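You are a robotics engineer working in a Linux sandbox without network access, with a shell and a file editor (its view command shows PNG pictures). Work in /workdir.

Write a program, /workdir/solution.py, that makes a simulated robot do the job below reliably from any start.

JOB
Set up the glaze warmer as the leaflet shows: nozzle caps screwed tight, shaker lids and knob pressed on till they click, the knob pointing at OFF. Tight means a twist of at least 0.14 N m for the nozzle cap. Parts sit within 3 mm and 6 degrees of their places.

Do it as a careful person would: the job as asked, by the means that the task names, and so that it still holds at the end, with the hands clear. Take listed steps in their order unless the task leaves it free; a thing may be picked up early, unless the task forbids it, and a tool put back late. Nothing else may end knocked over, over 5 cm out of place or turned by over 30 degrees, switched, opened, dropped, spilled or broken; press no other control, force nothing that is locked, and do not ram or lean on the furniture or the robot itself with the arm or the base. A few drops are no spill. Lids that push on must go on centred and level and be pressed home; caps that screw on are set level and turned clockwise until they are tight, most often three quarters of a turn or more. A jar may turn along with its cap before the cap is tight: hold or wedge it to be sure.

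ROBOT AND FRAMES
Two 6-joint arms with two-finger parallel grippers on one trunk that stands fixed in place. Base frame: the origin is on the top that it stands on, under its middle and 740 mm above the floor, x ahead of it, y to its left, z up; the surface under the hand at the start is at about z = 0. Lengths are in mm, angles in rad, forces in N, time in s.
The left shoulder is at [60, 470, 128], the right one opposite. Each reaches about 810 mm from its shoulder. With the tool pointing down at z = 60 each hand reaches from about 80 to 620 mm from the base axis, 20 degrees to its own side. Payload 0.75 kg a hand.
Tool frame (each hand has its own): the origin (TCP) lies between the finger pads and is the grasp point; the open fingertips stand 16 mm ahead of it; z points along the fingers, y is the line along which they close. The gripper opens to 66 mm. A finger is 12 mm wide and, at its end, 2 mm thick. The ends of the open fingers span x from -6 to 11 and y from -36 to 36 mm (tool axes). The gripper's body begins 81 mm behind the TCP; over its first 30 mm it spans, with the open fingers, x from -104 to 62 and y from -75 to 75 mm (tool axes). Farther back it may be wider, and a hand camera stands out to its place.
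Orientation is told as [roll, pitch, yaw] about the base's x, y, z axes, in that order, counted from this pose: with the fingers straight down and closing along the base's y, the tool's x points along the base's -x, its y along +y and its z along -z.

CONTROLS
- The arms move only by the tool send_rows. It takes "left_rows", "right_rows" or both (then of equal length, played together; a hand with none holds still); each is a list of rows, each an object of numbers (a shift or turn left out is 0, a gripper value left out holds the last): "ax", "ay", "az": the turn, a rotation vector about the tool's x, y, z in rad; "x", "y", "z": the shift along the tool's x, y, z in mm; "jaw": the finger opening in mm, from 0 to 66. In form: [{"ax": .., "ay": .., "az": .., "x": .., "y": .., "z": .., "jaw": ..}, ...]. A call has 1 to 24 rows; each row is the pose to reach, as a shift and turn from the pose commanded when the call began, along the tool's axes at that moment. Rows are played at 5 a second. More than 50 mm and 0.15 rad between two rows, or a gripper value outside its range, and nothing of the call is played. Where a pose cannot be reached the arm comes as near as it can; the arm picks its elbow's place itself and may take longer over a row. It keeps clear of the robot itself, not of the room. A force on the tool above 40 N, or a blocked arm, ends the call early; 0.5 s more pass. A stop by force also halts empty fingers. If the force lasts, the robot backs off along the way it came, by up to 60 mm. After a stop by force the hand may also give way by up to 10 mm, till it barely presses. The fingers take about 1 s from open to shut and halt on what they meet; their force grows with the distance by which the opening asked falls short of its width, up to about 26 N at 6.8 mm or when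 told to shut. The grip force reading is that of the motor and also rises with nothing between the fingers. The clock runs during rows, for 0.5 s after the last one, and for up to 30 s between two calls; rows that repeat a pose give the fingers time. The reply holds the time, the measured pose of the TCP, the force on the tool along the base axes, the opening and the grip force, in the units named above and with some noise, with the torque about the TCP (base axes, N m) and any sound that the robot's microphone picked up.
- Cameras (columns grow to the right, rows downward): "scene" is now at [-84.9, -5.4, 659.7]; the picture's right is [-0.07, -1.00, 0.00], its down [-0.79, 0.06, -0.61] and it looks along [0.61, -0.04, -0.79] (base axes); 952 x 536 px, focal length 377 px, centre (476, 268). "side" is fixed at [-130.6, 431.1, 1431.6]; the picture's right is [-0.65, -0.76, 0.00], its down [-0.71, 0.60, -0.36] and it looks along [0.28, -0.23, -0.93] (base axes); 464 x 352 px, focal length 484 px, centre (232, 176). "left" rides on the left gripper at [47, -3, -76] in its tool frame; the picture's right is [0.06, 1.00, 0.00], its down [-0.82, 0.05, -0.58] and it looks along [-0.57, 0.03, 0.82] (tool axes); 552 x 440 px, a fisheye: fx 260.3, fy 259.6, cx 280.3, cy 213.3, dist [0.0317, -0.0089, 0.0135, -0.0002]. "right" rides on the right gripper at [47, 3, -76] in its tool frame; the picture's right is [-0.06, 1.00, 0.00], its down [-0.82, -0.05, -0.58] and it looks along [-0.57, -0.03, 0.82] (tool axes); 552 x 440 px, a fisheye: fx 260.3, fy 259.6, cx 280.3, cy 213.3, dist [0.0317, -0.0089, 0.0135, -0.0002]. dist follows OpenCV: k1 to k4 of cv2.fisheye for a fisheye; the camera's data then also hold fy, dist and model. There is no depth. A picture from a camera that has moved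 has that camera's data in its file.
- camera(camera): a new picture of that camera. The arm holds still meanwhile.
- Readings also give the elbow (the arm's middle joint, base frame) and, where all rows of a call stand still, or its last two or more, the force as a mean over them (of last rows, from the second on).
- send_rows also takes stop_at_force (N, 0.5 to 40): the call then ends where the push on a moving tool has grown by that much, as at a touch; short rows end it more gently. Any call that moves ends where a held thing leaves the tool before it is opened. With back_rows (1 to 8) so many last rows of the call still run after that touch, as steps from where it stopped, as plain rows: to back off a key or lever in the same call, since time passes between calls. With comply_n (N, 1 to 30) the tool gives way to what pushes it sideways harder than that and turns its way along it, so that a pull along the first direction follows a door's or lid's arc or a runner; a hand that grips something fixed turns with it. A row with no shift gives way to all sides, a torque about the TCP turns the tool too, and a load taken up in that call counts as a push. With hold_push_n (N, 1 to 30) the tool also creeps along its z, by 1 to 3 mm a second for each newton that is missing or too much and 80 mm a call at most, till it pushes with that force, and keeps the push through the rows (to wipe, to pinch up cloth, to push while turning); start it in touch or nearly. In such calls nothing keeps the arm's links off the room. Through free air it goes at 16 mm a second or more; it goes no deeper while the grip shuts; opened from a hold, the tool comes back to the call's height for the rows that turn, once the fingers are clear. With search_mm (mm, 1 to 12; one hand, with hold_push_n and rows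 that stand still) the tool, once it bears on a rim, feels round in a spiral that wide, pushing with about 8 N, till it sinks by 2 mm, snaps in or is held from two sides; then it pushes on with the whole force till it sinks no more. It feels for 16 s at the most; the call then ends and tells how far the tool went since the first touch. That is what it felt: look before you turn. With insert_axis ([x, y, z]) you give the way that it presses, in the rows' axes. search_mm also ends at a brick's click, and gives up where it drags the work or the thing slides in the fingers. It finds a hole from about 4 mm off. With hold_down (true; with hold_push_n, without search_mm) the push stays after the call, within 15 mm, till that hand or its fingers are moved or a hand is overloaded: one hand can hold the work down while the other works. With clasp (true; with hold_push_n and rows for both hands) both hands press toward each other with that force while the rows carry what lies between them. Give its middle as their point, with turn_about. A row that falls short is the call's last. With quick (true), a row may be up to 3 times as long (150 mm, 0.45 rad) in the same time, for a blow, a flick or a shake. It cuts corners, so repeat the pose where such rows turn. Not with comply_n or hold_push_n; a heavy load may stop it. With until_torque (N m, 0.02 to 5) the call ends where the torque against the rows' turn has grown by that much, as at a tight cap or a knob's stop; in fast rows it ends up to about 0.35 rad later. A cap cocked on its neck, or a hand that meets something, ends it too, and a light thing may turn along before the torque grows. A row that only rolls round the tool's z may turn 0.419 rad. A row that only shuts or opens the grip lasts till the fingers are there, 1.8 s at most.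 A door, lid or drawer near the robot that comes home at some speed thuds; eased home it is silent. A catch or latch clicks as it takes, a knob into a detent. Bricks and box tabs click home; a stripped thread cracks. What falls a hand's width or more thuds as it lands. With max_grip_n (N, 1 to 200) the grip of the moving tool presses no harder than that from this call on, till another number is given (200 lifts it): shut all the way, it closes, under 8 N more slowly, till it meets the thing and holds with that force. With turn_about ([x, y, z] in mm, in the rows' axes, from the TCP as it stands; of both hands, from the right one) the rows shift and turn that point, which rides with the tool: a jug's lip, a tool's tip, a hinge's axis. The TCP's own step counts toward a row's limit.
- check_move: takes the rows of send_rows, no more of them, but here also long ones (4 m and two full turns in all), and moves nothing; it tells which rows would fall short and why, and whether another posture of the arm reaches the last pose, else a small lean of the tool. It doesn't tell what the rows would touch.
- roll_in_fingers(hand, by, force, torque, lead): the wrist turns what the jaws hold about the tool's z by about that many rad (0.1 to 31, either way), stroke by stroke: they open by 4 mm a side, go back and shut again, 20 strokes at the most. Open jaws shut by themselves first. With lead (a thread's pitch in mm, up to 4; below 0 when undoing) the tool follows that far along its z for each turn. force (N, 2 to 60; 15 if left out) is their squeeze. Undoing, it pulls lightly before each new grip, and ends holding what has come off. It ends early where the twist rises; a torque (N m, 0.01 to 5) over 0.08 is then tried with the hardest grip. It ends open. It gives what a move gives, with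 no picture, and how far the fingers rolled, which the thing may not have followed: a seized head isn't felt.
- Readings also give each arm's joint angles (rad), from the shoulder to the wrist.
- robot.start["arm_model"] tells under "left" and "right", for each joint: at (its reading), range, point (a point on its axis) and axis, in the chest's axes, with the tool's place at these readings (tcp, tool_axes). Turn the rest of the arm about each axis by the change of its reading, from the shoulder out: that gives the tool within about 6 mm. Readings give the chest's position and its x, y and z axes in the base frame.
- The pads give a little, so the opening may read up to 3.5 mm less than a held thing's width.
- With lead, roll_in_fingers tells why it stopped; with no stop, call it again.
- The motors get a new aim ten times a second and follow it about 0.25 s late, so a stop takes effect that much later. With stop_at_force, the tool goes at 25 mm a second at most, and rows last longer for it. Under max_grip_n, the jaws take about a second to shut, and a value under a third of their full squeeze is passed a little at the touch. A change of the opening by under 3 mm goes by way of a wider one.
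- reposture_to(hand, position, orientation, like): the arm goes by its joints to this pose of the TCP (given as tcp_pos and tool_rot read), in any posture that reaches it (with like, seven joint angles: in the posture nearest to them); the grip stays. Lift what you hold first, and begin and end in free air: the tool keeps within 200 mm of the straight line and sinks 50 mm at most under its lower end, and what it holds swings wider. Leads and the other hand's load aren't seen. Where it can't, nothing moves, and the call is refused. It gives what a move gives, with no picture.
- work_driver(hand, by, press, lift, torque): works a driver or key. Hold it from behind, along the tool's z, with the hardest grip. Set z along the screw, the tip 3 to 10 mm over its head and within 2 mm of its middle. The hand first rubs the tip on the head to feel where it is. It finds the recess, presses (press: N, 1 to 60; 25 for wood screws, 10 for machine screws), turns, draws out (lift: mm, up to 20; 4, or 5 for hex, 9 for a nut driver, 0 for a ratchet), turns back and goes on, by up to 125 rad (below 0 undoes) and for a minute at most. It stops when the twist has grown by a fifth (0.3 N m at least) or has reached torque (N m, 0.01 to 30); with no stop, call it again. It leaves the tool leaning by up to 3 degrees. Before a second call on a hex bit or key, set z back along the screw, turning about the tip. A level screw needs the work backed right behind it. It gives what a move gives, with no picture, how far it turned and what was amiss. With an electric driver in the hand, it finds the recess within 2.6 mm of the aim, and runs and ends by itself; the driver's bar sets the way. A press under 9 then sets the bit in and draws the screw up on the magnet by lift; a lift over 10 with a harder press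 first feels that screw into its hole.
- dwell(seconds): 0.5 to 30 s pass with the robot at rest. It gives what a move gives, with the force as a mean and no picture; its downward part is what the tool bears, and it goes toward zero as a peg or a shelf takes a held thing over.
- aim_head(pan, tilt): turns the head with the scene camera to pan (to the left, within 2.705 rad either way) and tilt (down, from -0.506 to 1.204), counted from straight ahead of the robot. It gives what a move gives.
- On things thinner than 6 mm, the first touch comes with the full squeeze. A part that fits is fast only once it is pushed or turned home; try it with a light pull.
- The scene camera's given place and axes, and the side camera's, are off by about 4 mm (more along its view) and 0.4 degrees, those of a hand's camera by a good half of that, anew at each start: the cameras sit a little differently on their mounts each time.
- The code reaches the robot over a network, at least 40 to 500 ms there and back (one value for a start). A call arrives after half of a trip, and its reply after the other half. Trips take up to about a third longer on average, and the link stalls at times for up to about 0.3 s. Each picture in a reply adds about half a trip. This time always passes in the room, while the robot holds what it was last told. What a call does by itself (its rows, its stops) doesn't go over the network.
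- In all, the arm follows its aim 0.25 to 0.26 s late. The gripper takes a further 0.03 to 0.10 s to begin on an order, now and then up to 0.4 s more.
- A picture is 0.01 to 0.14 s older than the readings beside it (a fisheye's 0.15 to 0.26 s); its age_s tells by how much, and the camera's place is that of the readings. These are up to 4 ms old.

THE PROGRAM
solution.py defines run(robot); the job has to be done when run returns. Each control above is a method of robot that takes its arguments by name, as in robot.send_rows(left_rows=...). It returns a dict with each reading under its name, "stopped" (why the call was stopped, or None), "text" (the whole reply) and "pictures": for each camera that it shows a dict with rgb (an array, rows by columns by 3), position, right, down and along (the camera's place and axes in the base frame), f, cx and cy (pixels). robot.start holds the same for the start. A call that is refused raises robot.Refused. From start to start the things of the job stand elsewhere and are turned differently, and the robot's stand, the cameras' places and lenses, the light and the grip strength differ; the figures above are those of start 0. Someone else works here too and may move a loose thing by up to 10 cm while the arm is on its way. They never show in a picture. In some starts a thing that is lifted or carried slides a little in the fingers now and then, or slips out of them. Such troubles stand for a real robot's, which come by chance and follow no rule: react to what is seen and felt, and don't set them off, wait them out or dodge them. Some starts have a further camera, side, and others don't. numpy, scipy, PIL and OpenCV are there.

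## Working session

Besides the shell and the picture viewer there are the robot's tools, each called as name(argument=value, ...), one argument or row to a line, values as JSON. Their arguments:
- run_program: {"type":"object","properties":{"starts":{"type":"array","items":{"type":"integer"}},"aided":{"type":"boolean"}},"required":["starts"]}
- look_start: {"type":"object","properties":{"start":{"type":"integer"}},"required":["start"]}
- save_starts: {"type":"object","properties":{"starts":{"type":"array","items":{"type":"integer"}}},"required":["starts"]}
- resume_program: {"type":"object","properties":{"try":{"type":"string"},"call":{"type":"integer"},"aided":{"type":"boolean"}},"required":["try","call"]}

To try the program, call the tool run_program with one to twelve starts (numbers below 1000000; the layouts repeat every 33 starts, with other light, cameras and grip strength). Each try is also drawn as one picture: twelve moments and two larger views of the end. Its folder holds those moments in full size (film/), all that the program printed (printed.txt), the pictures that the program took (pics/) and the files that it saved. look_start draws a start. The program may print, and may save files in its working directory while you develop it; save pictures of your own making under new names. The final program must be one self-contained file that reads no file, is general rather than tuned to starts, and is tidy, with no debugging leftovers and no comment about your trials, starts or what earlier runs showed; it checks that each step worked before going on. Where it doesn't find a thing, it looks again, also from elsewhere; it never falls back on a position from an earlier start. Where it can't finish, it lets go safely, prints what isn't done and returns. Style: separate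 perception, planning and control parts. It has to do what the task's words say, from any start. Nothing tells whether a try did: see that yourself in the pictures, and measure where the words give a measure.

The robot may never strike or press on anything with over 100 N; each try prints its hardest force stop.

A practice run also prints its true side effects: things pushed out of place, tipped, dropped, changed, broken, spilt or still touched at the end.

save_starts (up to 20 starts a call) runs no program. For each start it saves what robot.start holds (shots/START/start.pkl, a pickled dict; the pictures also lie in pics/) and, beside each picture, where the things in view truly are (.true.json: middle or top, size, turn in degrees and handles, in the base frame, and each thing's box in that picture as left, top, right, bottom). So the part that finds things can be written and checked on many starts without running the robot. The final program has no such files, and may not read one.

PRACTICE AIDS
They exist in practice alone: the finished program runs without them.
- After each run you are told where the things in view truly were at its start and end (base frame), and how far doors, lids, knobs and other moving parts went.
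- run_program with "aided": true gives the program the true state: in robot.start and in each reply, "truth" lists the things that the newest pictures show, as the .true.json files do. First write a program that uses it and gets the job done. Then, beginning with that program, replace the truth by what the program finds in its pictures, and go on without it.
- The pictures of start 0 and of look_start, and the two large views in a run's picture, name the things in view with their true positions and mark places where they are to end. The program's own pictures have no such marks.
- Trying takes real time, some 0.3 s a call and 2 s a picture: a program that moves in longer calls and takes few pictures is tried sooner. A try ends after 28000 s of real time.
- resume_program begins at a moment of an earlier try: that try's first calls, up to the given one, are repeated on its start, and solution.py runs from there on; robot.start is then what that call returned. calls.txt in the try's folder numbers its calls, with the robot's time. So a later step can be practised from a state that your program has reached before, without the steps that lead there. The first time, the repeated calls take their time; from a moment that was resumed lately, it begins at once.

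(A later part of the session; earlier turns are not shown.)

```bash
cd /workdir; cat src/h_control.py
```

```text
# ======================================================================================
# Control: moving an arm
# ======================================================================================

class Setback(Exception):
    """Something didn't go as planned; the step is taken up again from what can be seen."""


class Friction:
    """How far each joint's command has to lead for the joint to move: a sag under the arm's weight,
    plus or minus a dead zone.  A Kalman filter per joint follows how both differ from the usual."""
    WIDTHS = np.array([3, 17, 7, 5.5, 5, 5.5]) * 1e-3

    def __init__(self):
        self.state = np.zeros((6, 2))
        self.covariance = np.tile(np.diag([0.3, 0.2]) ** 2, (6, 1, 1))

    def lead(self, joints, directions):
        outward = np.sin(joints[1] + Chain.CRANK)
        sag = np.array([0, -13 - 19 * outward, -5, 0, -1, 0]) * 1e-3 + self.WIDTHS * self.state[:, 0]
        return sag + directions * self.WIDTHS * ([1, 0.76 + 0.41 * outward, 1, 1, 1, 1] + self.state[:, 1])

    def forget(self, share):
        self.covariance += share * np.diag([0.25, 0.08]) ** 2

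    def observe(self, joints, directions, command):
        """Learns from where the joints came to rest; a direction of 0 stands for one that is unknown."""
        surplus = command - joints - self.lead(joints, directions)
        # A nearly straight arm may bend its elbow otherwise than asked, with the tool just where it should be.
        surplus -= surplus[2] / (1 + (joints[2] / 1.15) ** 6) * np.array([0, -0.5, 1, 0, -0.5, 0])
        surplus = np.clip(surplus / self.WIDTHS, -0.7, 0.7)
        for joint in np.flatnonzero(directions):
            row = np.array([1, directions[joint]])
            gain = self.covariance[joint] @ row / (row @ self.covariance[joint] @ row + 0.13 ** 2)
            self.state[joint] = np.clip(self.state[joint] + gain * surplus[joint], [-3, -0.6], [3, 0.8])
            self.covariance[joint] -= np.outer(gain, row @ self.covariance[joint])


class Arm:
    """Drives one hand along paths of joint angles, making up for the friction of its joints."""
    STIFFNESS = np.array([43, 250, 240, 10.4, 37, 10.4])     # N m per rad
    ROW_FIELDS = ("x", "y", "z", "ax", "ay", "az", "jaw")

    def __init__(self, drives, hand):
        self.drives, self.hand, self.chain = drives, hand, hand.chain
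        self.friction = Friction()
        self.command, self.anchored = hand.joints.copy(), False

    def anchor(self):
        """Rows count from the pose last commanded; this makes that pose known again without moving the arm."""
        command = self.hand.joints + self.friction.lead(self.hand.joints, 0)
        tool = self.chain.forward(command)
        with contextlib.suppress(Setback):
            self.drives.call("reposture_to", hand=self.hand.name, position=tool[:3, 3].tolist(),
                             orientation=Rotation.from_matrix(tool[:3, :3] @ DOWN).as_euler("xyz").tolist(),
                             like=np.insert(command, 2, 0).tolist())
            self.command, self.anchored = command, True

    def send(self, commands, jaw=None, **options):
        """Plays joint commands as rows, with further rows between those that lie too far apart."""
        rows = [self.command]
        for command in np.clip(commands, self.chain.LOW - 0.03, self.chain.HIGH + 0.02):
            step = twist_between(self.chain.forward(rows[-1]), self.chain.forward(command))
            count = int(max(length(step[3:]) / 48.5, length(step[:3]) / 0.146)) + 1
            rows += list(np.linspace(rows[-1], command, count + 1)[1:])
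        for batch in np.array_split(np.array(rows[1:]), (len(rows) + 22) // 24):
            moves = inverse(self.chain.forward(self.command)) @ self.chain.forward(batch)
            values = [np.r_[move[:3, 3], turn_vector(move[:3, :3]), [] if jaw is None else [jaw]] for move in moves]
            named = [dict(zip(self.ROW_FIELDS, row.tolist())) for row in values]
            self.drives.call("send_rows", **{f"{self.hand.name}_rows": named}, **options)
            self.command = batch[-1]

    def _paced(self, path, speed):
        """Postures along a path, one for each row: gently away, at `speed` mm a row, and gently in."""
        path = finely(np.vstack(path), 0.01)
        tools = self.chain.forward(path)
        twists = np.array([twist_between(a, b) for a, b in zip(tools, tools[1:])])
        steps = np.maximum(length(twists[:, 3:]), 310 * length(twists[:, :3])) + 1e-6
        covered = np.cumsum(steps) - steps / 2
        times = np.r_[0, np.cumsum(steps / np.minimum(speed, 6 + 0.8 * np.minimum(covered, steps.sum() - covered)))]
        rows = np.linspace(0, times[-1], int(np.ceil(times[-1])) + 1)
        return np.array([np.interp(rows, times, angles) for angles in path.T]).T

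    def _leading(self, postures):
        """The commands under which the joints pass through these postures, and the way that each joint
        last turns (0 where it turns too little to tell)."""
        commands, last, run = [self.command], postures[0], np.zeros(6)
        for posture in postures[1:]:
            step = np.where(abs(posture - last) > 0.0005, posture - last, 0)
            commands.append(np.where(step, posture + self.friction.lead(posture, np.sign(step)), commands[-1]))
            last, run = last + step, np.where(step * run < 0, step, run + step)
        return commands[1:], np.sign(run) * (abs(run) > 0.004)

    def _follow(self, postures, free, **options):
        commands, directions = self._leading(postures)
        self.send(commands + commands[-1:], **options)
        self.friction.forget(0.05 + min(2 * length((postures[-1] - postures[0])[1:5]), 1))
        #D note('  mv', self.hand.name[0], len(postures), 'dq', (postures[-1]-postures[0])*1e3, 'miss', (self.hand.joints-postures[-1])*1e3, 'lead', (self.command-self.hand.joints)*1e3, ''.join('-0+'[int(d)+1] for d in directions), 'free' if free else 'touch', 'F%.0f' % length(np.array(DEV.last[self.hand.name+'_force'])))
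        if free:
            self.friction.observe(self.hand.joints, directions, self.command)
            self.anchored &= abs(self.hand.joints - postures[-1]).max() < 0.04

    def move(self, *legs, speed=44, free=True, **options):
        """Follows paths of postures, with a halt after each.  In `free` air the friction is learnt from
        how the joints end."""
        if not self.anchored:
            self.anchor()
        starts = [self.hand.joints] + [leg[-1] for leg in legs]
        self._follow(np.vstack([self._paced(path, speed) for path in zip(starts, legs)]), free, **options)

    def run_up(self, start, goal):
        """Comes to a posture with every joint in motion, which ends more exactly than a small step would."""
        if not self.anchored:
            self.anchor()
        start = goal - np.where(goal < start, -1, 1) * np.maximum(abs(goal - start), 0.005)
        self._follow([*self._paced([self.hand.joints, start], 14), start, goal], free=True)

    def press(self, joints, force):
        """Bears down in this posture on what the tool touches, with this force in N."""
        rates = self.chain.jacobian(joints, carry(self.chain.forward(joints), PINCH))[5] / 1000
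        leads = -force * rates / self.STIFFNESS
        self.send([joints + leads + self.friction.lead(joints, np.clip(leads / 0.003, -1, 1))] * 2)

    def grip(self, gap, force=200):
        self.send([self.command] * 2, gap, max_grip_n=force)
        self.friction.forget(1)


class Drives:
    """Passes calls on to the robot and keeps the hands' readings up to date.  `clicks` counts the parts
    that were heard to snap on, less those that popped off."""

    def __init__(self, robot, world):
        self.robot, self.clicks = robot, 0
        self.arms = {hand: Arm(self, hand) for hand in world.hands}

    def call(self, name, **arguments):
        try:
            reply = getattr(self.robot, name)(**arguments)
        except self.robot.Refused as refusal:
            reply = {"stopped": f"refused: {refusal}"}
        sounds = str(reply.get("heard"))
        self.clicks += sounds.count("snap") + sounds.count("click") - sounds.count("pop")
        trouble = reply["stopped"] or "out of reach" in reply["text"] and "a pose was out of reach"
        for hand, arm in self.arms.items():
            if f"{hand.name}_tcp_pos" in reply:
                hand.read(reply)
            if trouble:
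                arm.command, arm.anchored = hand.joints.copy(), False
        if trouble:
            raise Setback(trouble)
        return reply
```

```bash
cd /workdir; sed -n 1,300p src/i_job.py
```

```text
# ======================================================================================
# Control: handling parts under the hand's camera
# ======================================================================================

class Worker:
    """One arm at work: it gets about, and takes, fits, fastens and leaves parts."""
    TIGHT = 0.2             # N m
    THREAD = 4 * np.pi      # rad
    CAP_SQUEEZE = 21        # N

    def __init__(self, arm, eyes):
        self.arm, self.hand, self.eyes, self.world = arm, arm.hand, eyes, eyes.world

    # ---- getting about

    def travel(self, joints, jaw=None):
        path = route(self.world, self.hand, joints, max(self.hand.gap, jaw or 0))
        if path is None:
            raise Setback(f"the {self.hand.name} arm finds no free way")
        #D note(' route', self.hand.name, 'gap %.1f' % Room(self.world, self.hand).least_gap(path[len(path)//4:1+3*len(path)//4], self.hand.gap).min(), 'top %.0f' % self.hand.chain.forward(path)[:, 2, 3].max())
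        self.arm.move(path, jaw=jaw)

    def slide(self, *tools, **options):
        """Goes through tool poses on straight lines."""
        legs = itertools.pairwise([self.hand.tool, *tools])
        self.arm.move(*(straight(self.hand, start, end)[1:] for start, end in legs), **options)

    def steer(self, tool, pivot, tolerance, tries):
        """Brings the tool to a pose from above, till its point `pivot` is within `tolerance` sideways.
        It settles for a little less with each try."""
        hand, point = self.hand, pose(position=pivot)
        start, goal = (within_reach(hand, shifted(tool, height * Z), pivot) for height in (6, 0))
        for attempt in range(tries):
            miss = twist_between(hand.tool @ point, hand.tool_at(goal) @ point) / (1 + 0.25 * attempt)
            #D note('  steer', miss/UN * (1 + 0.25 * attempt))
            if length(miss[3:5]) < tolerance and abs(miss[5]) < 1.5 and length(miss[:3]) < 1.5 * DEG * tolerance:
                return
            self.arm.run_up(start, goal)

    def lower(self, tool, step):
        """Goes down to a pose in steps of up to so many mm, till something holds the tool up."""
        hand = self.hand
        for joints in straight(hand, hand.tool, tool, step=step)[1:]:
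            self.arm.move([joints], speed=8, free=False)
            if hand.tool[2, 3] - hand.tool_at(joints)[2, 3] > 5:
                return

    def unfold(self):
        """Leaves the starting pose upward and swings out of the head camera's view."""
        waist, *_, wrist = self.hand.joints
        self.arm.move([np.r_[waist, RAISED, wrist], np.r_[0, RAISED, 0], PARKED], jaw=FULL_GAP)

    def park(self):
        if abs(self.hand.joints - PARKED).max() > 0.1:
            self.travel(PARKED)

    def look(self, focus=()):
        self.eyes.look(self.hand, focus)
        if self.world.warmer.support < 0.3:
            raise Setback("the warmer isn't seen where it was")
        for part in focus:
            if part.seated and part.support < 0.35:
                part.seated = False
                raise Setback(f"the {part.kind.name} isn't seen in its place")

    def views(self, targets, distance):
        """Pictures of those of the targets that this arm can get a view of."""
        pictures = []
        for target in targets:
            joints = viewpoint(self.world, self.hand, target, distance)
            if joints is not None:
                with contextlib.suppress(Setback):
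                    self.travel(joints, None if self.hand.load else FULL_GAP)
                    pictures.append(self.eyes.look(self.hand))
        self.park()
        return pictures

    # ---- taking and leaving parts

    def locate(self, part):
        """The part's pose as seen now, which must be near the one expected."""
        expected = part.pose
        self.look([part])
        part.pose = nearest_spin(part.kind, part.pose, expected)
        change = twist_between(expected, part.pose)
        if not part.known or length(change[:3]) > 15 * DEG or length(change[3:]) > 12:
            raise Setback(f"the {part.kind.name} isn't where it was")
        return part.pose

    def take(self, part, grip, force=200):
        room, tool = Room(self.world, self.hand, without=[part]), part.pose @ grip.pose
        self.travel(within_reach(self.hand, stand_off(room, tool, 65)), best_opening(room, tool, grip.width + grip.spare))
        self.slide(self.locate(part) @ grip.pose @ pose(position=-0.5 * Z), speed=20)
        self.steer(self.locate(part) @ grip.pose, PINCH, 1.4, tries=3)
        self.seize(part, grip, force)

    def seize(self, part, grip, force):
        seen = inverse(self.hand.tool) @ part.pose
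        self.arm.grip(0, force)
        #D note(' gap', self.hand.gap, grip.width, grip.spare)
        if not max(grip.width - 5.5, EMPTY_GAP) < self.hand.gap < grip.width + grip.spare + 2.5:
            self.let_go(part, max(grip.width, self.hand.gap))
            raise Setback(f"the fingers missed the {part.kind.name}")
        self.hand.take_hold(part, seen)

    def let_go(self, part, width):
        """Opens the fingers round a part and draws them back."""
        room = Room(self.world, self.hand, without=[part])
        self.arm.grip(best_opening(room, self.hand.tool, width))
        self.hand.load = None
        self.slide(stand_off(room, self.hand.tool, 55), speed=20)

    def bring(self, transfer, height):
        """Carries the load to some height above where it is to be left, and returns that pose."""
        hand, stop = self.hand, transfer.stop
        place = nearest_spin(hand.load.kind, stop.pose if stop.arrival is None else stop.arrival, transfer.release @ hand.hold)
        self.travel(within_reach(hand, shifted(place, height * Z) @ inverse(hand.hold), hand.hold[:3, 3]))
        return place

    def set_down(self, transfer):
        hand, part = self.hand, self.hand.load
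        place = self.bring(transfer, 20)
        self.look()
        self.steer(shifted(place, 9 * Z) @ inverse(hand.hold), hand.hold[:3, 3], 2, tries=1)
        self.lower(shifted(hand.tool, (place[2, 3] - 1 - (hand.tool @ hand.hold)[2, 3]) * Z), 6)
        part.pose = self.world.nearest_rest(part.kind, hand.tool @ hand.hold)
        part.doubt = spread([0.1 * DEG, 0.1 * DEG, 3 * DEG], [3, 3, 0.15])
        self.let_go(part, hand.gap)
        self.look([part])

    # ---- putting parts into their seats

    def watch(self, seat):
        """The load's pose as seen now."""
        hand, before = self.hand, self.hand.seized
        self.look([] if seat.host.kind in (WARMER, INSERT) else [seat.host])
        if hand.load.support < 0.3:
            raise Setback(f"the {seat.kind.name} isn't seen in the fingers")
        if length(twist_between(before, hand.seized)[:3]) > 10 * DEG:
            raise Setback(f"the {seat.kind.name} has slid in the fingers")
        return hand.tool @ hand.hold

    def mount(self, seat, transfer):
        """Puts the load into its seat.  A long part that is partly in goes on from there, at first."""
        like = self.hand.tool @ self.hand.hold
        gates = [gate for gate in seat.gates if seat.kind.squat or seat.tries > 3 or not seat.is_past(gate, like)]
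        if gates == seat.gates:
            like = self.bring(transfer, seat.depth + 25)
        self.watch(seat)
        for gate in gates:
            self.enter(seat, gate, like)
        if seat.kind in PRESSED:
            self.press_home(seat)
        elif seat.kind is not CAP:
            self.sink(seat, like)

    def has_lodged(self, seat):
        """Whether the load has clicked on or is so deep in its seat that it had better be let go than pulled at."""
        hand = self.hand
        deep = not seat.kind.squat and seat.is_past(seat.gates[-1], hand.tool @ hand.hold)
        return deep or self.arm.drives.clicks > 0

    def enter(self, seat, gate, like):
        """Tries the load into an opening, lightly, till it is seen inside.  Each time it aims a little more
        aside, and makes up for how the earlier strokes have strayed."""
        hand, strayed = self.hand, np.zeros(3)
        for attempt in range(8):
            aside = 0.45 * np.sqrt(attempt) * about(2, 2.4 * attempt)[0] - strayed / (attempt + 0.3)
            aim = np.r_[DEG * np.sin(1.9 * attempt) * Z, aside]
            for last in (False, True):
                poses = gate.way_in(seat.kind, twisted(seat.nearest(like), aim), hand.chain.shoulder)
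                self.steer(poses[0] @ inverse(hand.hold), hand.hold[:3, 3], 0.7 if gate.across else 0.4, 6 if last else 1)
                reached = (hand.tool @ hand.hold)[:3, 3]
                if last:
                    start = pose(poses[0][:3, :3], np.r_[poses[0][:2, 3], reached[2]])
                    #D note('  aimed', twist_between(hand.tool @ hand.hold, poses[0])/UN)
                    self.slide(*(poses[1:] @ inverse(start) @ hand.tool), speed=10 if gate.across else 5, free=False)
                place = self.watch(seat)
            heights = seat.foot_heights(place) - gate.height
            #D note(' PECK', seat.label, attempt, '%.1f %.1f' % (heights.min(), heights.max()))
            if seat.is_past(gate, place) or self.arm.drives.clicks > 0:
                return
            if not gate.across:
                strayed[:2] += np.clip(place[:2, 3] - reached[:2], -1.5, 1.5)
            self.slide(shifted(hand.tool, (8 - heights.min()) * Z), speed=8, free=False)
        raise Setback(f"the {seat.kind.name} doesn't go in")

    def sink(self, seat, like):
        """Lowers the load to the bottom of its seat.  Where it sticks, it is eased off and aimed deeper."""
        hand = self.hand
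        for attempt in range(3):
            if attempt:
                self.slide(shifted(hand.tool, 4 * Z), speed=8, free=False)
            self.lower(shifted(seat.nearest(like), -1.5 * (1 + attempt) * Z) @ inverse(hand.hold), 20)
            if seat.foot_heights(self.watch(seat)).max() < 2 + seat.kind.radius / 50:
                return
        raise Setback(f"the {seat.kind.name} sticks on its way in")

    # ---- fastening

    def press_home(self, seat):
        """Presses the load on, ever harder, till it clicks.  The push is kept, lest the hand pull it off."""
        hand = self.hand
        home = within_reach(hand, shifted(hand.tool, -seat.foot_heights(hand.tool @ hand.hold).mean() * Z))
        for force in (10, 16, 22, 28):
            self.arm.press(home, force)
            #D note(' press', force, self.arm.drives.clicks, seat.foot_heights(hand.tool @ hand.hold).mean().round(1), DEV.last[hand.name + '_force'])
            if self.arm.drives.clicks > 0:
                return
        raise Setback(f"the {seat.label} doesn't click")

    def screw(self, seat, grip):
        """Turns the held cap clockwise till it has run down its thread and binds under two grips in a row.
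        If it binds at the very start, it may be cocked and is turned back first."""
        twists, bound_at = [], -np.inf
        for _ in range(28):
            self.watch(seat)
            path, angle = self.round_cap(seat, 1.5)
            if angle < 0.2:
                self.wind_back(grip, 5.6)
            elif self.binds(seat, path, twists):
                if self.THREAD < seat.turned < bound_at + 1:
                    #D note(' TIGHT %.2f %.2f' % (seat.turned, self.hand.twist))
                    return
                if seat.turned > np.pi:
                    bound_at = seat.turned
                    self.wind_back(grip, 1.5)
                else:
                    path, angle = self.round_cap(seat, -1.5)
                    self.arm.move(path, speed=30, free=False)
                    seat.turned += angle
        raise Setback(f"the {seat.label} doesn't get tight")

    def round_cap(self, seat, angle):
        """Postures that turn the held cap about its bottle's neck, and the angle that they cover."""
        hand, place, cap = self.hand, seat.pose, self.hand.tool @ self.hand.hold
        upright = shifted(nearest_spin(CAP, place, cap), (cap[2, 3] - place[2, 3]) * Z)
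        return turning(hand, upright @ inverse(hand.hold), place[:3, 3], angle, sink=1.4 * max(angle, 0))

    def binds(self, seat, path, twists):
        """Turns along a path in short strokes, till the twist exceeds the earlier ones by a tight cap's."""
        hand, path = self.hand, path[1:]
        while len(path):
            before, (stroke, path) = hand.tool, np.split(path, [2 if seat.turned > self.THREAD - 0.4 else 4])
            self.arm.move(stroke, speed=30, free=False)
            seat.turned -= twist_between(before, hand.tool)[2]
            twists.append(hand.twist)
            #D note(' TURN %.2f %.2f gap %.1f h %.1f' % (seat.turned, hand.twist, hand.gap, seat.foot_heights(hand.tool @ hand.hold).mean()))
            if hand.twist > self.TIGHT + np.clip(np.median(twists), 0.06, 0.15):
                return True
        return False

    def wind_back(self, grip, angle):
        """Opens the fingers, turns the wrist back round the cap, and grips it anew."""
        hand, cap = self.hand, self.hand.load
        cap.pose, cap.doubt, cap.seated = hand.tool @ hand.hold, snug(CAP), True
        path, _ = turning(hand, shifted(hand.tool, 2 * Z), cap.pose[:3, 3], -angle)
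        self.arm.grip(grip.width + 18)
        hand.load = None
        self.arm.move(path)
        like = hand.tool @ inverse(grip.pose)
        self.steer(nearest_spin(CAP, self.locate(cap), like) @ grip.pose, PINCH, 0.9, tries=4)
        self.seize(cap, grip, self.CAP_SQUEEZE)


# ======================================================================================
# The job
# ======================================================================================

class Job:
    """Works through the leaflet's steps."""
    TRIES = 9

    def __init__(self, robot):
        self.world = World(robot.start)
        self.drives = Drives(robot, self.world)
        self.eyes = Eyes(self.drives.call, self.world)
        self.workers = {hand: Worker(arm, self.eyes) for hand, arm in self.drives.arms.items()}
        self.seats = seats_of(self.world)

    def overview(self):
        for worker in self.workers.values():
            worker.park()
        for pan, tilt in ((0.0, 1.02), (0.25, 0.9), (-0.25, 0.9)):
            self.drives.call("aim_head", pan=pan, tilt=tilt)
            picture = self.eyes.overview()
            if picture:
                return picture
        raise Setback("the warmer isn't to be seen")

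    def survey(self, scatter=0):
        """Looks over the whole table with all cameras for the parts that are missing or doubtful."""
        pictures = [self.overview()]
        for hand, worker in self.workers.items():
            side = [1, -hand.chain.sense, 1]
            targets = np.r_[carry(self.world.warmer.pose, np.multiply([(-60, 140, 0), (140, 170, 0), (170, 400, 0)], side)),
                            np.multiply([(210, 380, 0)], side)]
            pictures += worker.views(targets + scatter * RANDOM.normal(size=targets.shape) * [1, 1, 0], 330)
```

```bash
cd /workdir; sed -n 301,480p src/i_job.py; cat dev/exp.py
```

```text
        for part in self.world.standing():
            part.known = part.seated or not part.support < 0.68
        self.eyes.search(pictures, self.world.parts)
        #D for p in self.world.parts: note('found', p.kind.name, p.known, p.centre, '%.0f %.2f' % (tilt_of(p.pose)/DEG, p.support))

    def find(self, kind):
        """A loose part of this kind.  If none is known, it is sought where it was last seen, then everywhere."""
        parts = [part for part in self.world.parts if part.kind is kind and all(seat.part is not part for seat in self.seats)]
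        if not any(part.known for part in parts):
            place, pictures = parts[0].centre * [1, 1, 0], [self.overview()]
            for hand, worker in self.workers.items():
                if 150 < length(place - hand.chain.shoulder) < 620 and place[0] > 50:
                    pictures += worker.views([place], 280)
            self.eyes.search(pictures, parts, place, 250)
        if not any(part.known for part in parts):
            self.survey(scatter=40)
        part = max(parts, key=lambda part: (self.world.holder(part) is not None, part.known, part.centre[1]))
        if not part.known:
            raise Setback(f"the {kind.name} isn't to be seen")
        return part

    def inspect(self, seat):
        """Looks whether a part that was last seen at a seat sits in it."""
        middle = carry(seat.pose, seat.kind.centre)
        for part, (hand, worker) in itertools.product(self.world.parts, self.workers.items()):
            near = length((part.centre - middle)[:2]) < 25
            if part.kind is seat.kind and near and not (seat.part or self.world.holder(part)):
                joints = viewpoint(self.world, hand, middle, 170 + seat.kind.radius / 2)
                if joints is not None:
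                    self.workers[self.world.other(hand)].park()
                    worker.travel(joints, FULL_GAP)
                    self.confirm(hand, seat, part)

    def confirm(self, hand, seat, part):
        """Gives the seat its part if the hand's camera sees it there.  A cap that isn't there may ride on
        a bottle that leans; then the bottle has to be put right first."""
        in_place = seat.home, True, True
        part.pose, part.known, part.seated = in_place
        seat.part = part if self.eyes.confirm(hand, part) else None
        #D note('SEATED' if seat.part else 'NOT SEATED', seat.label)
        if seat.part is None and seat.kind is CAP and not (seat.host.seated and self.eyes.confirm(hand, seat.host)):
            part.pose, part.known, part.seated = in_place
            raise Setback(f"the {seat.host.kind.name} doesn't stand upright in its well")

    def fetch(self, part, seat):
        """Has a part in one hand so that it can go to the seat, after what stop-overs that takes."""
        goal = seat.stop()
        for _ in range(5):
            planner, held = Planner(self.world, part, whim=max(seat.tries - 2, 0)), self.world.holder(part)
            transfer = planner.onward(goal) if held else planner.transfer(goal)
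            if transfer is None:
                break
            #D note('PLAN', part.kind.name, transfer.hand.name, 'final' if transfer.stop is goal else transfer.stop.pose[:3, 3], 'cost %.1f' % transfer.cost, 'lean %.0f %.0f' % (180-tilt_of(part.pose @ transfer.grip.pose)/DEG, 180-tilt_of(transfer.release)/DEG), part.centre)
            self.workers[self.world.other(transfer.hand)].park()
            if not held:
                self.workers[transfer.hand].take(part, transfer.grip)
            if transfer.stop is goal:
                return transfer
            self.workers[transfer.hand].set_down(transfer)
            if not part.known:
                raise Setback(f"the {part.kind.name} isn't where it was set down")
        part.known = self.world.holder(part) is not None
        raise Setback(f"there is no way to bring the {part.kind.name}")

    def fill(self, seat):
        transfer = self.fetch(self.find(seat.kind), seat)
        worker = self.workers[transfer.hand]
        self.drives.clicks, seat.fast, seat.turned = 0, False, 0.0
        try:
            worker.mount(seat, transfer)
        except Setback:
            #D note('PRINT in mount', traceback.format_exc().splitlines()[-1][:130])
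            if not worker.has_lodged(seat):
                raise
        self.leave(worker, seat)

    def tighten(self, seat):
        hand, grip = screwing_grip(self.world, seat.part)
        if hand is None:
            raise Setback(f"no hand can turn the {seat.label}")
        #D note('PLAN', seat.label, hand.name, 'final', 'cost 0', 'lean %.0f' % (180-tilt_of(grip.pose)/DEG))
        worker = self.workers[hand]
        self.workers[self.world.other(hand)].park()
        worker.take(seat.part, grip, worker.CAP_SQUEEZE)
        try:
            worker.screw(seat, grip)
            seat.fast = True
        finally:
            if hand.load:
                self.leave(worker, seat)

    def leave(self, worker, seat):
        """Lets go of a part in its seat and checks that it sits there."""
        hand, part = worker.hand, worker.hand.load
        if seat.kind is CAP:
            seat.sunk = np.clip(-seat.foot_heights(hand.tool @ hand.hold).mean(), 0, 6)
        part.pose = seat.home
        self.persist(functools.partial(worker.let_go, part, hand.gap), 3)
        seat.fast |= seat.kind in PRESSED and self.drives.clicks > 0
        self.confirm(hand, seat, part)
        if seat.part is None:
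            raise Setback(f"the {seat.label} doesn't sit in its place")

    def complete(self, seat):
        """Takes a seat from whatever state it is in to done."""
        if self.world.warmer.support < 0.3:
            self.survey()
        self.put_down_loads(keep=seat.kind if seat.tries % 4 else None)
        self.inspect(seat)
        if seat.part and seat.kind in PRESSED and not seat.fast:
            seat.part.seated, seat.part = False, None
        if seat.part is None:
            self.fill(seat)
        if seat.kind is CAP and not seat.fast:
            self.tighten(seat)

    def put_down_loads(self, keep=None):
        """Sets down what the hands hold, but for a part of the kind `keep` that is well seen."""
        for hand, worker in self.workers.items():
            if hand.load and (hand.load.kind is not keep or hand.load.support < 0.3):
                transfer = Planner(self.world, hand.load).onward()
                if transfer is None:
                    raise Setback(f"there is no place for the {hand.load.kind.name}")
                self.workers[self.world.other(hand)].park()
                worker.set_down(transfer)

    def take_stock(self):
        """After a setback: what has left the fingers is missing, and what has left its seat is loose."""
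        for hand in self.workers:
            part = hand.load
            if part and hand.gap < EMPTY_GAP:
                part.pose, part.known, hand.load = hand.tool @ hand.hold, False, None
        for seat in self.seats:
            if seat.part and not seat.part.seated:
                seat.part = None

    def persist(self, step, tries=1):
        """Takes a step, again after each setback, and tells whether it got through."""
        for _ in range(tries):
            try:
                step()
                return True
            except Setback as setback:
                print(str(setback)[:110])
                self.take_stock()
        return False

    def next_seat(self):
        """The first seat in the leaflet's order that is still to be done and can be, or None."""
        return next((seat for seat in self.seats if not seat.done and seat.tries < self.TRIES
                     #D and wanted(seat)
                     and (seat.host is self.world.warmer or seat.host.seated)), None)

    def work(self):
        for seat in iter(self.next_seat, None):
            seat.tries += 1
            self.persist(functools.partial(self.complete, seat))

    def review(self):
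        """Looks once more at each of the topmost parts, now that the work round it is done."""
        for seat in self.seats[:-1]:
            if seat.done and all(other.host is not seat.part for other in self.seats):
                seat.part, seat.tries = None, 0
                self.work()

    def run(self):
        for worker in self.workers.values():
            self.persist(worker.unfold, 2)
        if self.persist(self.survey, 2):
            self.work()
            self.review()
        self.persist(self.put_down_loads, 3)
        for worker in self.workers.values():
            self.persist(worker.park, 3)
        undone = [seat.label for seat in self.seats if not seat.done]
        print("Not done: " + ", ".join(undone) if undone else "The glaze warmer is set up.")


def run(robot):
    Job(robot).run()
def wanted(seat): return True
_tighten=Job.tighten
def tighten(s,seat):
    if ['chocolate','strawberry','pandan'][int(DEV.log[0][2]['left_tcp_pos'][0]*10)%3] in seat.label: return _tighten(s,seat)
    seat.fast=True
Job.tighten=tighten
_screw=Worker.screw
def screw(s,seat,grip):
    _screw(s,seat,grip)
    k=int(DEV.log[0][2]['right_tcp_pos'][0]*10)%8
    if k<4 and not hasattr(DEV,'pushed'):
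        DEV.pushed=1; print('provoking a lean',k); d=about(2,k*np.pi/2)[0]; piv=carry(seat.host.pose,50*Z)
        s.slide(shifted(s.hand.tool,4*Z),shifted(turned_about(s.hand.tool,10*DEG*d,piv),3.5*Z),speed=5,free=False)
Worker.screw=screw
```

```bash
cd /workdir; cat src/e_search.py
```

```text
# ======================================================================================
# Perception: finding things in pictures
# ======================================================================================

RANDOM = np.random.default_rng(1)
SEARCH_AREA = lattice(np.arange(-60, 760, 4), np.arange(-800, 800, 4), [0])


def edge_directions(picture, *blurs):
    """Per pixel, how clearly an edge runs there, as a vector at twice the angle of its normal."""
    image = cv2.GaussianBlur(picture.contrast, (0, 0), 0.7)
    across, down = (cv2.Sobel(image, -1, *order) / (8 * image[..., :1]) for order in ((1, 0), (0, 1)))
    a, b, c = ((first * second).sum(2) for first, second in ((across, across), (across, down), (down, down)))
    energy = a + c
    strength = picture.valid / (0.5 * energy + cv2.GaussianBlur(energy, (0, 0), 2.5) + (0.5 * EDGE_SLOPE) ** 2)
    sharp = np.dstack([(a - c) * strength, 2 * b * strength])
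    return [cv2.GaussianBlur(sharp, (0, 0), blur) * np.float32(np.hypot(blur, 1.2) / 2) for blur in blurs]


def doubled(normals):
    """Unit vectors at twice the angle."""
    across, down = normals[..., 0], normals[..., 1]
    return np.stack([across ** 2 - down ** 2, 2 * across * down], axis=-1)


def best_twist(picture, bodies, scenery, doubt):
    """The twist of a camera, within `doubt`, after which the bodies' contours best run along edges."""
    contours = [Contour(picture, body, scenery, 150 if body.kind is WARMER else 20 + 100 // len(bodies)) for body in bodies]
    contours = [contour for contour in contours if len(contour)]
    if not contours:
        return np.zeros(6)
    points = np.vstack([carry(contour.body.pose, contour.points) for contour in contours]) - picture.eye
    weights = np.concatenate([contour.extent for contour in contours])
    wanted = doubled(np.vstack([contour.normals for contour in contours])) * weights[:, None] / (weights.sum() + 100)
    directions, root = edge_directions(picture, 2.5)[0], np.linalg.cholesky(doubt)
    draws = 1.3 * RANDOM.normal(size=(1000, 6)) * RANDOM.choice([0.4, 1], (1000, 1))
    for width in (0.35, 0.2, 0.1, 0):
        twists = draws @ root.T
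        moved = np.float32(points - twists[:, None, 3:]) @ np.float32(turn(twists[:, :3]) @ picture.pose[:3, :3])
        scores = (sample(directions, picture.image_of(moved)) * wanted).sum((1, 2)) - 0.001 * (draws ** 2).sum(1)
        draws = np.repeat(draws[np.argsort(-scores)[:15]], 15, axis=0) + width * RANDOM.normal(size=(225, 6))
    return root @ draws[0]


class Aspects:
    """How a kind of thing looks from all round: sample points of its skin and of its contours."""
    HEIGHTS, ANGLES = np.linspace(-0.995, 0.995, 200), 2.399963 * np.arange(200)
    DIRECTIONS = np.c_[np.sqrt(1 - HEIGHTS ** 2) * np.cos(ANGLES), np.sqrt(1 - HEIGHTS ** 2) * np.sin(ANGLES), HEIGHTS]

    def __init__(self, kind):
        self.kind, self.body = kind, Body(kind.solids, np.eye(4))
        shape = len(self.DIRECTIONS), int(30 + kind.radius * 0.6)
        self.skin, self.edges, self.tangents = np.zeros((3, *shape, 3), np.float32)
        self.materials, self.areas = np.zeros(shape, int), np.zeros(shape[0])

    def toward(self, eyes):
        """The numbers of the aspects that are seen from these places in the thing's frame."""
        numbers = ((eyes - self.kind.centre) @ self.DIRECTIONS.T).argmax(1)
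        for number in np.unique(numbers[self.areas[numbers] == 0]):
            self._draw(number)
        return numbers

    def _draw(self, number):
        kind, direction, count = self.kind, self.DIRECTIONS[number], self.skin.shape[1]
        eye = kind.centre + direction * (200 + kind.radius * 1.5)
        screen = kind.radius * (2 * (np.outer(np.arange(12 * count), [0.754878, 0.569840]) % 1) - 1)
        rays = unit(kind.centre + screen @ turn(swing(Z, direction))[:, :2].T - eye)
        points, spans = self.body.outline(eye)
        sight = unit(points - eye)
        aside = unit(cross(sight, spans))
        depth, materials = cast([self.body], eye, np.r_[rays, sight, unit(points + aside - eye), unit(points - aside - eye)])
        hits = np.flatnonzero(materials[:len(rays)] >= 0)
        chosen = np.resize(hits, count)
        self.skin[number], self.materials[number] = eye + rays[chosen] * depth[chosen, None], materials[chosen]
        self.areas[number] = 4 * kind.radius ** 2 * len(hits) / len(rays)
        _, left, right = materials[len(rays):].reshape(3, -1)
        shown = depth[len(rays):len(rays) + len(points)] > length(points - eye) - 1.5
        extent = np.cumsum(shown * length(cross(sight, spans)) * np.where(left == right, 0.3, 1))
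        chosen = np.searchsorted(extent, (np.arange(count) + 0.5) * extent[-1] / count)
        self.edges[number], self.tangents[number] = points[chosen], unit(spans[chosen])


aspects_of = functools.cache(Aspects)


class Evidence:
    """What a picture shows beyond the bodies that are accounted for."""

    def __init__(self, picture, bodies, elsewhere=UNKNOWN):
        self.picture = picture
        columns, rows = (np.arange(0.5, size, 2) for size in picture.size)
        self.rays = picture.rays(lattice(rows, columns)[:, ::-1])
        self.depth = np.full((len(rows), len(columns)), np.inf)
        self.materials = np.full(self.depth.shape, elsewhere)
        self.directions = edge_directions(picture, 3.5, 2, 1)
        self.account_for(bodies)

    def account_for(self, bodies):
        depth, materials = (image.reshape(self.depth.shape) for image in cast(bodies, self.picture.eye, self.rays))
        nearer = depth < self.depth
        self.depth[nearer], self.materials[nearer] = depth[nearer], materials[nearer]
        self.expected = np.full(self.picture.valid.shape, -9, np.float32)
        for material in np.unique(self.materials):
            zone = cv2.resize(cv2.dilate(np.uint8(self.materials == material), disc(1)), tuple(self.picture.size)) > 0
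            self.expected[zone] = np.maximum(self.expected[zone], PALETTE.log[self.picture.colours[zone], material])

    def odds(self, material):
        """Per pixel, the log odds that it shows this material instead of what is expected."""
        return np.clip(PALETTE.log[self.picture.colours, material] - self.expected, -3, 3) * self.picture.valid

    def heat(self, material, places):
        """The log odds for a material round each place, and whether the place is in view."""
        _, row, column, seen = self._spots(carry(inverse(self.picture.pose), places).astype(np.float32))
        return np.array([seen * cv2.blur(np.maximum(self.odds(material), -1), (5, 5))[row, column], seen])

    def weigh(self, kind, poses, sharpness):
        """For each pose: the weight of what is in view of the thing, and times that weight the mean
        log odds of its colours and the mean strength of its edges."""
        picture, aspects, result = self.picture, aspects_of(kind), np.zeros((3, len(poses)))
        middles = picture.project(carry(poses, kind.centre))
        near = np.flatnonzero(np.all((middles > -kind.radius) & (middles < picture.size + kind.radius), axis=1))
        if not len(near):
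            return result
        local = (inverse(picture.pose) @ poses[near]).astype(np.float32)
        numbers = aspects.toward(-np.einsum("nij,ni->nj", local[:, :3, :3], local[:, :3, 3]))
        points = carry(local, aspects.skin[numbers])
        _, row, column, seen = self._spots(points)
        odds = PALETTE.log[picture.colours[row, column], aspects.materials[numbers]] - self.expected[row, column]
        size = aspects.areas[numbers] * picture.focal[0] / np.maximum(length(points[:, 0]), 100)
        result[:2, near] = size * seen.mean(1), size * (seen * np.clip(odds, -3, 3)).mean(1)
        pixels, _, _, seen = self._spots(carry(local, aspects.edges[numbers]))
        along = unit(picture.image_of(carry(local, aspects.edges[numbers] + aspects.tangents[numbers])) - pixels)
        strength = -(sample(self.directions[sharpness], pixels) * doubled(along)).sum(-1)
        result[2, near] = result[0, near] * (seen * np.maximum(strength, -0.1)).sum(1) / (seen.sum(1) + 2)
        return result

    def overflow(self, contour):
        """The share of a silhouette beyond which the thing's colour goes on, unaccounted for."""
        piece, side = np.nonzero(contour.materials < 0)
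        beyond = contour.pixels[piece] + contour.normals[piece] * (9 * side - 4.5)[:, None]
        odds = PALETTE.log[nearest(self.picture.colours, beyond), contour.body.kind.colour] - nearest(self.expected, beyond)
        return np.sum((odds > 1.5) & self.picture.shows(beyond)) / (len(piece) + 1)

    def _spots(self, points):
        """Where points of the camera's frame show, and whether they are in plain view."""
        picture = self.picture
        pixels = picture.image_of(points)
        column, row = (np.clip(pixels[..., k] + 0.5, 0, picture.size[k] - 1).astype(int) for k in range(2))
        inside = (column > 0) & (row > 0) & (column < picture.size[0] - 1) & (row < picture.size[1] - 1)
        return pixels, row, column, inside & picture.valid[row, column] & (length(points) < self.depth[row // 2, column // 2] + 5)


@dataclass(eq=False)
class Sighting:
    """A thing as it may lie: how much of the pictures it explains, how well its colours suit on
    average, and the share of its contours that lie on edges."""
    thing: Thing
    score: float
    suits: float
    support: float

    @property
    def merit(self):
        return self.score * self.support ** 3

    def reaches(self, standard):
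        """Less is asked of the insert, whose edges get lost in its glare."""
        needed = max(standard - 0.18, 0.4) if self.thing.kind is INSERT else standard
        return self.suits > 0 and self.support + 0.08 * min(self.suits - 2, 0) > needed


class Search:
    """Finds things in a set of pictures by trying poses and comparing colours, then edges."""

    def __init__(self, world, views):
        self.world, self.views = world, views

    def _scores(self, kind, poses, sharpness=2):
        weight, colours, edges = sum(view.weigh(kind, poses, sharpness) for view in self.views)
        return np.maximum(colours + 0.3 * weight, 0) * (0.05 + np.maximum(edges, 0) / (weight + 50)) ** (1 + sharpness / 2)

    def _likely_places(self, kind, count, near, within):
        """Places above the table at which the pictures agree on the kind's colour, unaccounted for."""
        under_leaflet = footprint_distance(carry(inverse(self.world.leaflet.pose), SEARCH_AREA), (0, 500, -211, 211, 0, 0, 0)) < 0
        places = SEARCH_AREA[(length((SEARCH_AREA - near)[:, :2]) < within) & ~under_leaflet]
        heights = {round(self.world.lowered(kind, pose(rest, -1e4 * X))[2] @ np.r_[kind.centre, 1], -1) for rest in kind.rests}
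        places = np.vstack([places + (self.world.ground(places) + height)[:, None] * Z for height in heights])
        heat, weight = sum(view.heat(kind.colour, places) for view in self.views)
        weights = np.maximum(heat / (weight + 0.7) - 0.15, 0) ** 2
        if not weights.any():
            return places[:0]
        cells = np.unique(places[:, :2] // (2 * kind.radius) @ [1, 1000], return_inverse=True)[1]
        weights = weights / (np.bincount(cells, weights)[cells] + 3) ** 0.7
        return places[RANDOM.choice(len(places), count, p=weights / weights.sum())] + RANDOM.normal(size=(count, 3)) * 2

    def _scattered(self, kind, places):
        """Random resting poses with some part of the thing at each place; on a step, most lean downhill."""
        rests = np.array(kind.rests)[RANDOM.integers(len(kind.rests), size=len(places))]
        rotations = about(2, RANDOM.uniform(-np.pi, np.pi, len(places))) @ rests
        anchors = (RANDOM.choice(kind.outside, len(places)) - kind.centre) * RANDOM.random((len(places), 1))
        middles = places - np.einsum("nij,nj->ni", rotations, anchors)
        points = carry(pose(rotations), kind.outside[:32] - kind.centre)
        ground = self.world.ground(points + middles[:, None])
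        uphill = unit(np.einsum("ni,nij->nj", ground - ground.mean(1, keepdims=True), points) * [1, 1, 0])
        angles = np.maximum(RANDOM.uniform(-0.4, 1, (len(places), 1)), 0) * 17 / kind.radius
        rotations = turn(cross(uphill, Z) * angles) @ rotations
        return self.world.lowered(kind, pose(rotations, middles - rotations @ kind.centre))

    def _jittered(self, kind, poses, width):
        widths = width * RANDOM.choice([0.4, 1, 2.5], (len(poses), 1))
        turns = RANDOM.normal(size=(len(poses), 3)) * widths * min(0.5, 15 / kind.radius)
        turns[RANDOM.random(len(poses)) < 0.6, :2] = 0
        turns[RANDOM.random(len(poses)) < 0.1] = np.pi * Z
        rotations = turn(turns) @ poses[:, :3, :3]
        middles = carry(poses, kind.centre) + RANDOM.normal(size=turns.shape) * widths * (2.5 + 0.07 * kind.radius)
        return self.world.lowered(kind, pose(rotations, middles - rotations @ kind.centre))

    def _climb(self, kind, crowds):
        """The best pose near each crowd of poses, with its score."""
        for sharpness, width, keep in ((0, 1, 10), (0, 0.8, 8), (1, 0.5, 6), (1, 0.3, 4), (2, 0.15, 3), (2, 0, 1)):
            scores = self._scores(kind, crowds.reshape(-1, 4, 4), sharpness).reshape(crowds.shape[:2])
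            best = crowds[np.arange(len(crowds))[:, None], np.argsort(-scores, axis=1)[:, :keep]]
            young = np.repeat(best, 14, axis=1)
            crowds = np.concatenate([best, self._jittered(kind, young.reshape(-1, 4, 4), width).reshape(young.shape)], 1)
        return crowds[:, 0], scores.max(1)

    def sightings(self, kind, count, near, within):
        """The likeliest poses of such a thing at up to `count` places."""
        places = self._likely_places(kind, 3000 if within > 200 else 1500, near, within)
        if not len(places):
            return []
        poses = self._scattered(kind, places)
        middles, scores, crowds = carry(poses, kind.centre), self._scores(kind, poses, 0), []
        least = 0.1 * scores.max()
        while len(crowds) < count * (len(kind.rests) + 1) and scores.max() > least:
            first = scores.argmax()
            close = np.flatnonzero((length(middles - middles[first]) < min(1.2 * kind.radius, 45))
                                   & (poses[:, 2, :3] @ poses[first, 2, :3] > 0.8))
            best = poses[np.resize(close[np.argsort(-scores[close])], 12)]
            crowds.append(np.r_[best, self._jittered(kind, np.repeat(best, 10, axis=0), 1)])
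            scores[close] = 0
        if not crowds:
            return []
        poses, scores = self._climb(kind, np.array(crowds))
        return [self.examine(kind, poses[k]) for k in np.argsort(-scores)[:count] if scores[k] > 0.15 * scores.max()]

    def examine(self, kind, place):
        """Fits a thing to the edges from about this pose on, both lying flat and propped up."""
        flat, propped = Thing(kind, self.world.nearest_rest(kind, place)), Thing(kind, place)
        propped.doubt = spread(12 * DEG, 8)
        self._fit(propped, (3, 2, 1.2), [(propped, self._touching)])
        rest = self.world.nearest_rest(kind, propped.pose)
        flat.pose = max(flat.pose, rest, key=lambda choice: self._scores(kind, choice[None], 1)[0])
        flat.doubt = spread([0.1 * DEG, 0.1 * DEG, 12 * DEG], [8, 8, 0.15])
        self._fit(flat, (3, 2, 1.2))
        flat, propped = self.rate(flat), self.rate(propped)
        slant = length(twist_between(rest, propped.thing.pose)[:3])
        on_step = np.ptp(self.world.ground(carry(propped.thing.pose, kind.outside))) > 0
        propped.support -= (0.02 if on_step else 0.06 + 0.2 * slant) + 0.5 * max(slant - 0.75, 0)
        return propped if propped.support > flat.support else flat

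    def _touching(self, thing):
        points = carry(thing.pose, thing.kind.outside)
        gaps = points[:, 2] - self.world.ground(points)
        return np.r_[cross(points[gaps.argmin()] - thing.pose[:3, 3], Z), Z] / 1.5, gaps.min() / 1.5

    def _views_of(self, thing):
        points = carry(thing.pose, thing.kind.outside)
        return [view for view in self.views if view.picture.shows(view.picture.project(points)).mean() > 0.25]

    def _fit(self, thing, blurs, ties=()):
        fit([(view.picture, thing) for view in self._views_of(thing)], [thing], self.world.scenery(), blurs, ties)

    def rate(self, thing):
        total, weight = 0.0, 10.0
        for view in self._views_of(thing):
            contour = Contour(view.picture, thing, self.world.scenery())
            if len(contour):
                total += contour.extent.sum() * (contour.support() - 0.5 * view.overflow(contour))
                weight += contour.extent.sum()
        return self.rescored(Sighting(thing, 0, 0, total / weight))

    def rescored(self, sighting):
        thing = sighting.thing
        weight, score, _ = sum(view.weigh(thing.kind, thing.pose[None], 2)[:, 0] for view in self.views)
        return Sighting(thing, score, score / (weight + 20), sighting.support)

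    def is_free(self, thing):
        """Whether no known thing takes up the same room."""
        return all(min(box_distance(carry(inverse(a.pose) @ b.pose, b.kind.outside), box).min() for box in a.kind.bounds) > -6
                   for other in self.world.standing() if not other.seated for a, b in ((thing, other), (other, thing)))

    def find(self, parts, standard, near, within):
        """Gives missing parts the poses that explain the pictures best, the clearest first."""
        waiting = [part for part in parts if not part.known]
        kinds = [part.kind for part in waiting]
        rivals = [sighting for kind in dict.fromkeys(kinds)
                  for sighting in self.sightings(kind, kinds.count(kind) + 3, near, within)]
        while True:
            rivals = [rival for rival in rivals if rival.reaches(standard) and rival.thing.kind in kinds and self.is_free(rival.thing)]
            if not rivals:
                return
            best = max(rivals, key=lambda rival: rival.merit)
            part = waiting.pop(kinds.index(best.thing.kind))
            kinds.remove(part.kind)
            part.pose, part.known, part.support = best.thing.pose, True, best.support
            part.doubt = 2 * best.thing.doubt + spread([0, 0, 1 * DEG], [1, 1, 0])
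            for view in self.views:
                view.account_for([part])
            rivals = [self.rescored(rival) for rival in rivals if rival is not best]


def find_warmer(world, picture):
    """Finds the warmer with its board, and the leaflet, in a picture of the scene."""
    view = Evidence(picture, [world.robot], TABLE)
    wood = np.flatnonzero((view.odds(WOOD)[::2, ::2].ravel() > 2) & (view.rays[:, 2] < -0.5))
    if len(wood) < 500:
        return False
    middle = np.median(picture.eye - view.rays[wood] * picture.eye[2] / view.rays[wood, 2:], axis=0)
    draws = np.r_[middle[0] - 50, middle[1], 0] + RANDOM.normal(size=(1500, 3)) * [40, 90, 0.15]
    for width in (1, 0.5, 0.25, 0.12, 0):
        poses = pose(about(2, draws[:, 2]), draws * [1, 1, 0])
        best = np.argsort(-view.weigh(WARMER, poses, 0)[1])[:10]
        draws = np.repeat(draws[best], 20, axis=0) + width * RANDOM.normal(size=(200, 3)) * [12, 12, 0.03]
    warmer = world.warmer
    warmer.pose, warmer.doubt = poses[best[0]], spread([1e-4, 1e-4, 0.015], [10, 10, 0.01])
    arm = lever(picture.eye - warmer.pose[:3, 3])
    twist = best_twist(picture, [warmer], [], arm @ warmer.doubt @ arm.T)
    warmer.pose = picture.pose @ inverse(twisted(picture.pose, twist)) @ warmer.pose
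    fit([(picture, warmer)], [picture, warmer], [], (4, 3, 2, 1.4, 1))
    warmer.pose = pose(about(2, heading(warmer.pose[:3, 0])), warmer.pose[:3, 3] * [1, 1, 0])
    warmer.doubt = spread(1e-4, 1e-2)
    warmer.known = Contour(picture, warmer).support() > 0.3
    if warmer.known:
        find_leaflet(world, picture)
    return warmer.known


def find_leaflet(world, picture):
    leaflet, directions = world.leaflet, edge_directions(picture, 2)[0]
    leaflet.pose, leaflet.known = world.warmer.pose @ LEAFLET_POSE, True
    contour = Contour(picture, leaflet, [world.warmer], 100)
    poses = twisted(leaflet.pose, RANDOM.normal(size=(4000, 6)) * [0, 0, 0.03, 10, 30, 0])
    scores = sample(directions, picture.project(carry(poses, contour.points))) * doubled(contour.normals)
    leaflet.pose, leaflet.doubt = poses[scores.sum((1, 2)).argmax()], spread([1e-4, 1e-4, 0.02], [6, 6, 0.01])
    fit([(picture, leaflet)], [leaflet], [world.warmer], (3, 2, 1.2))
```

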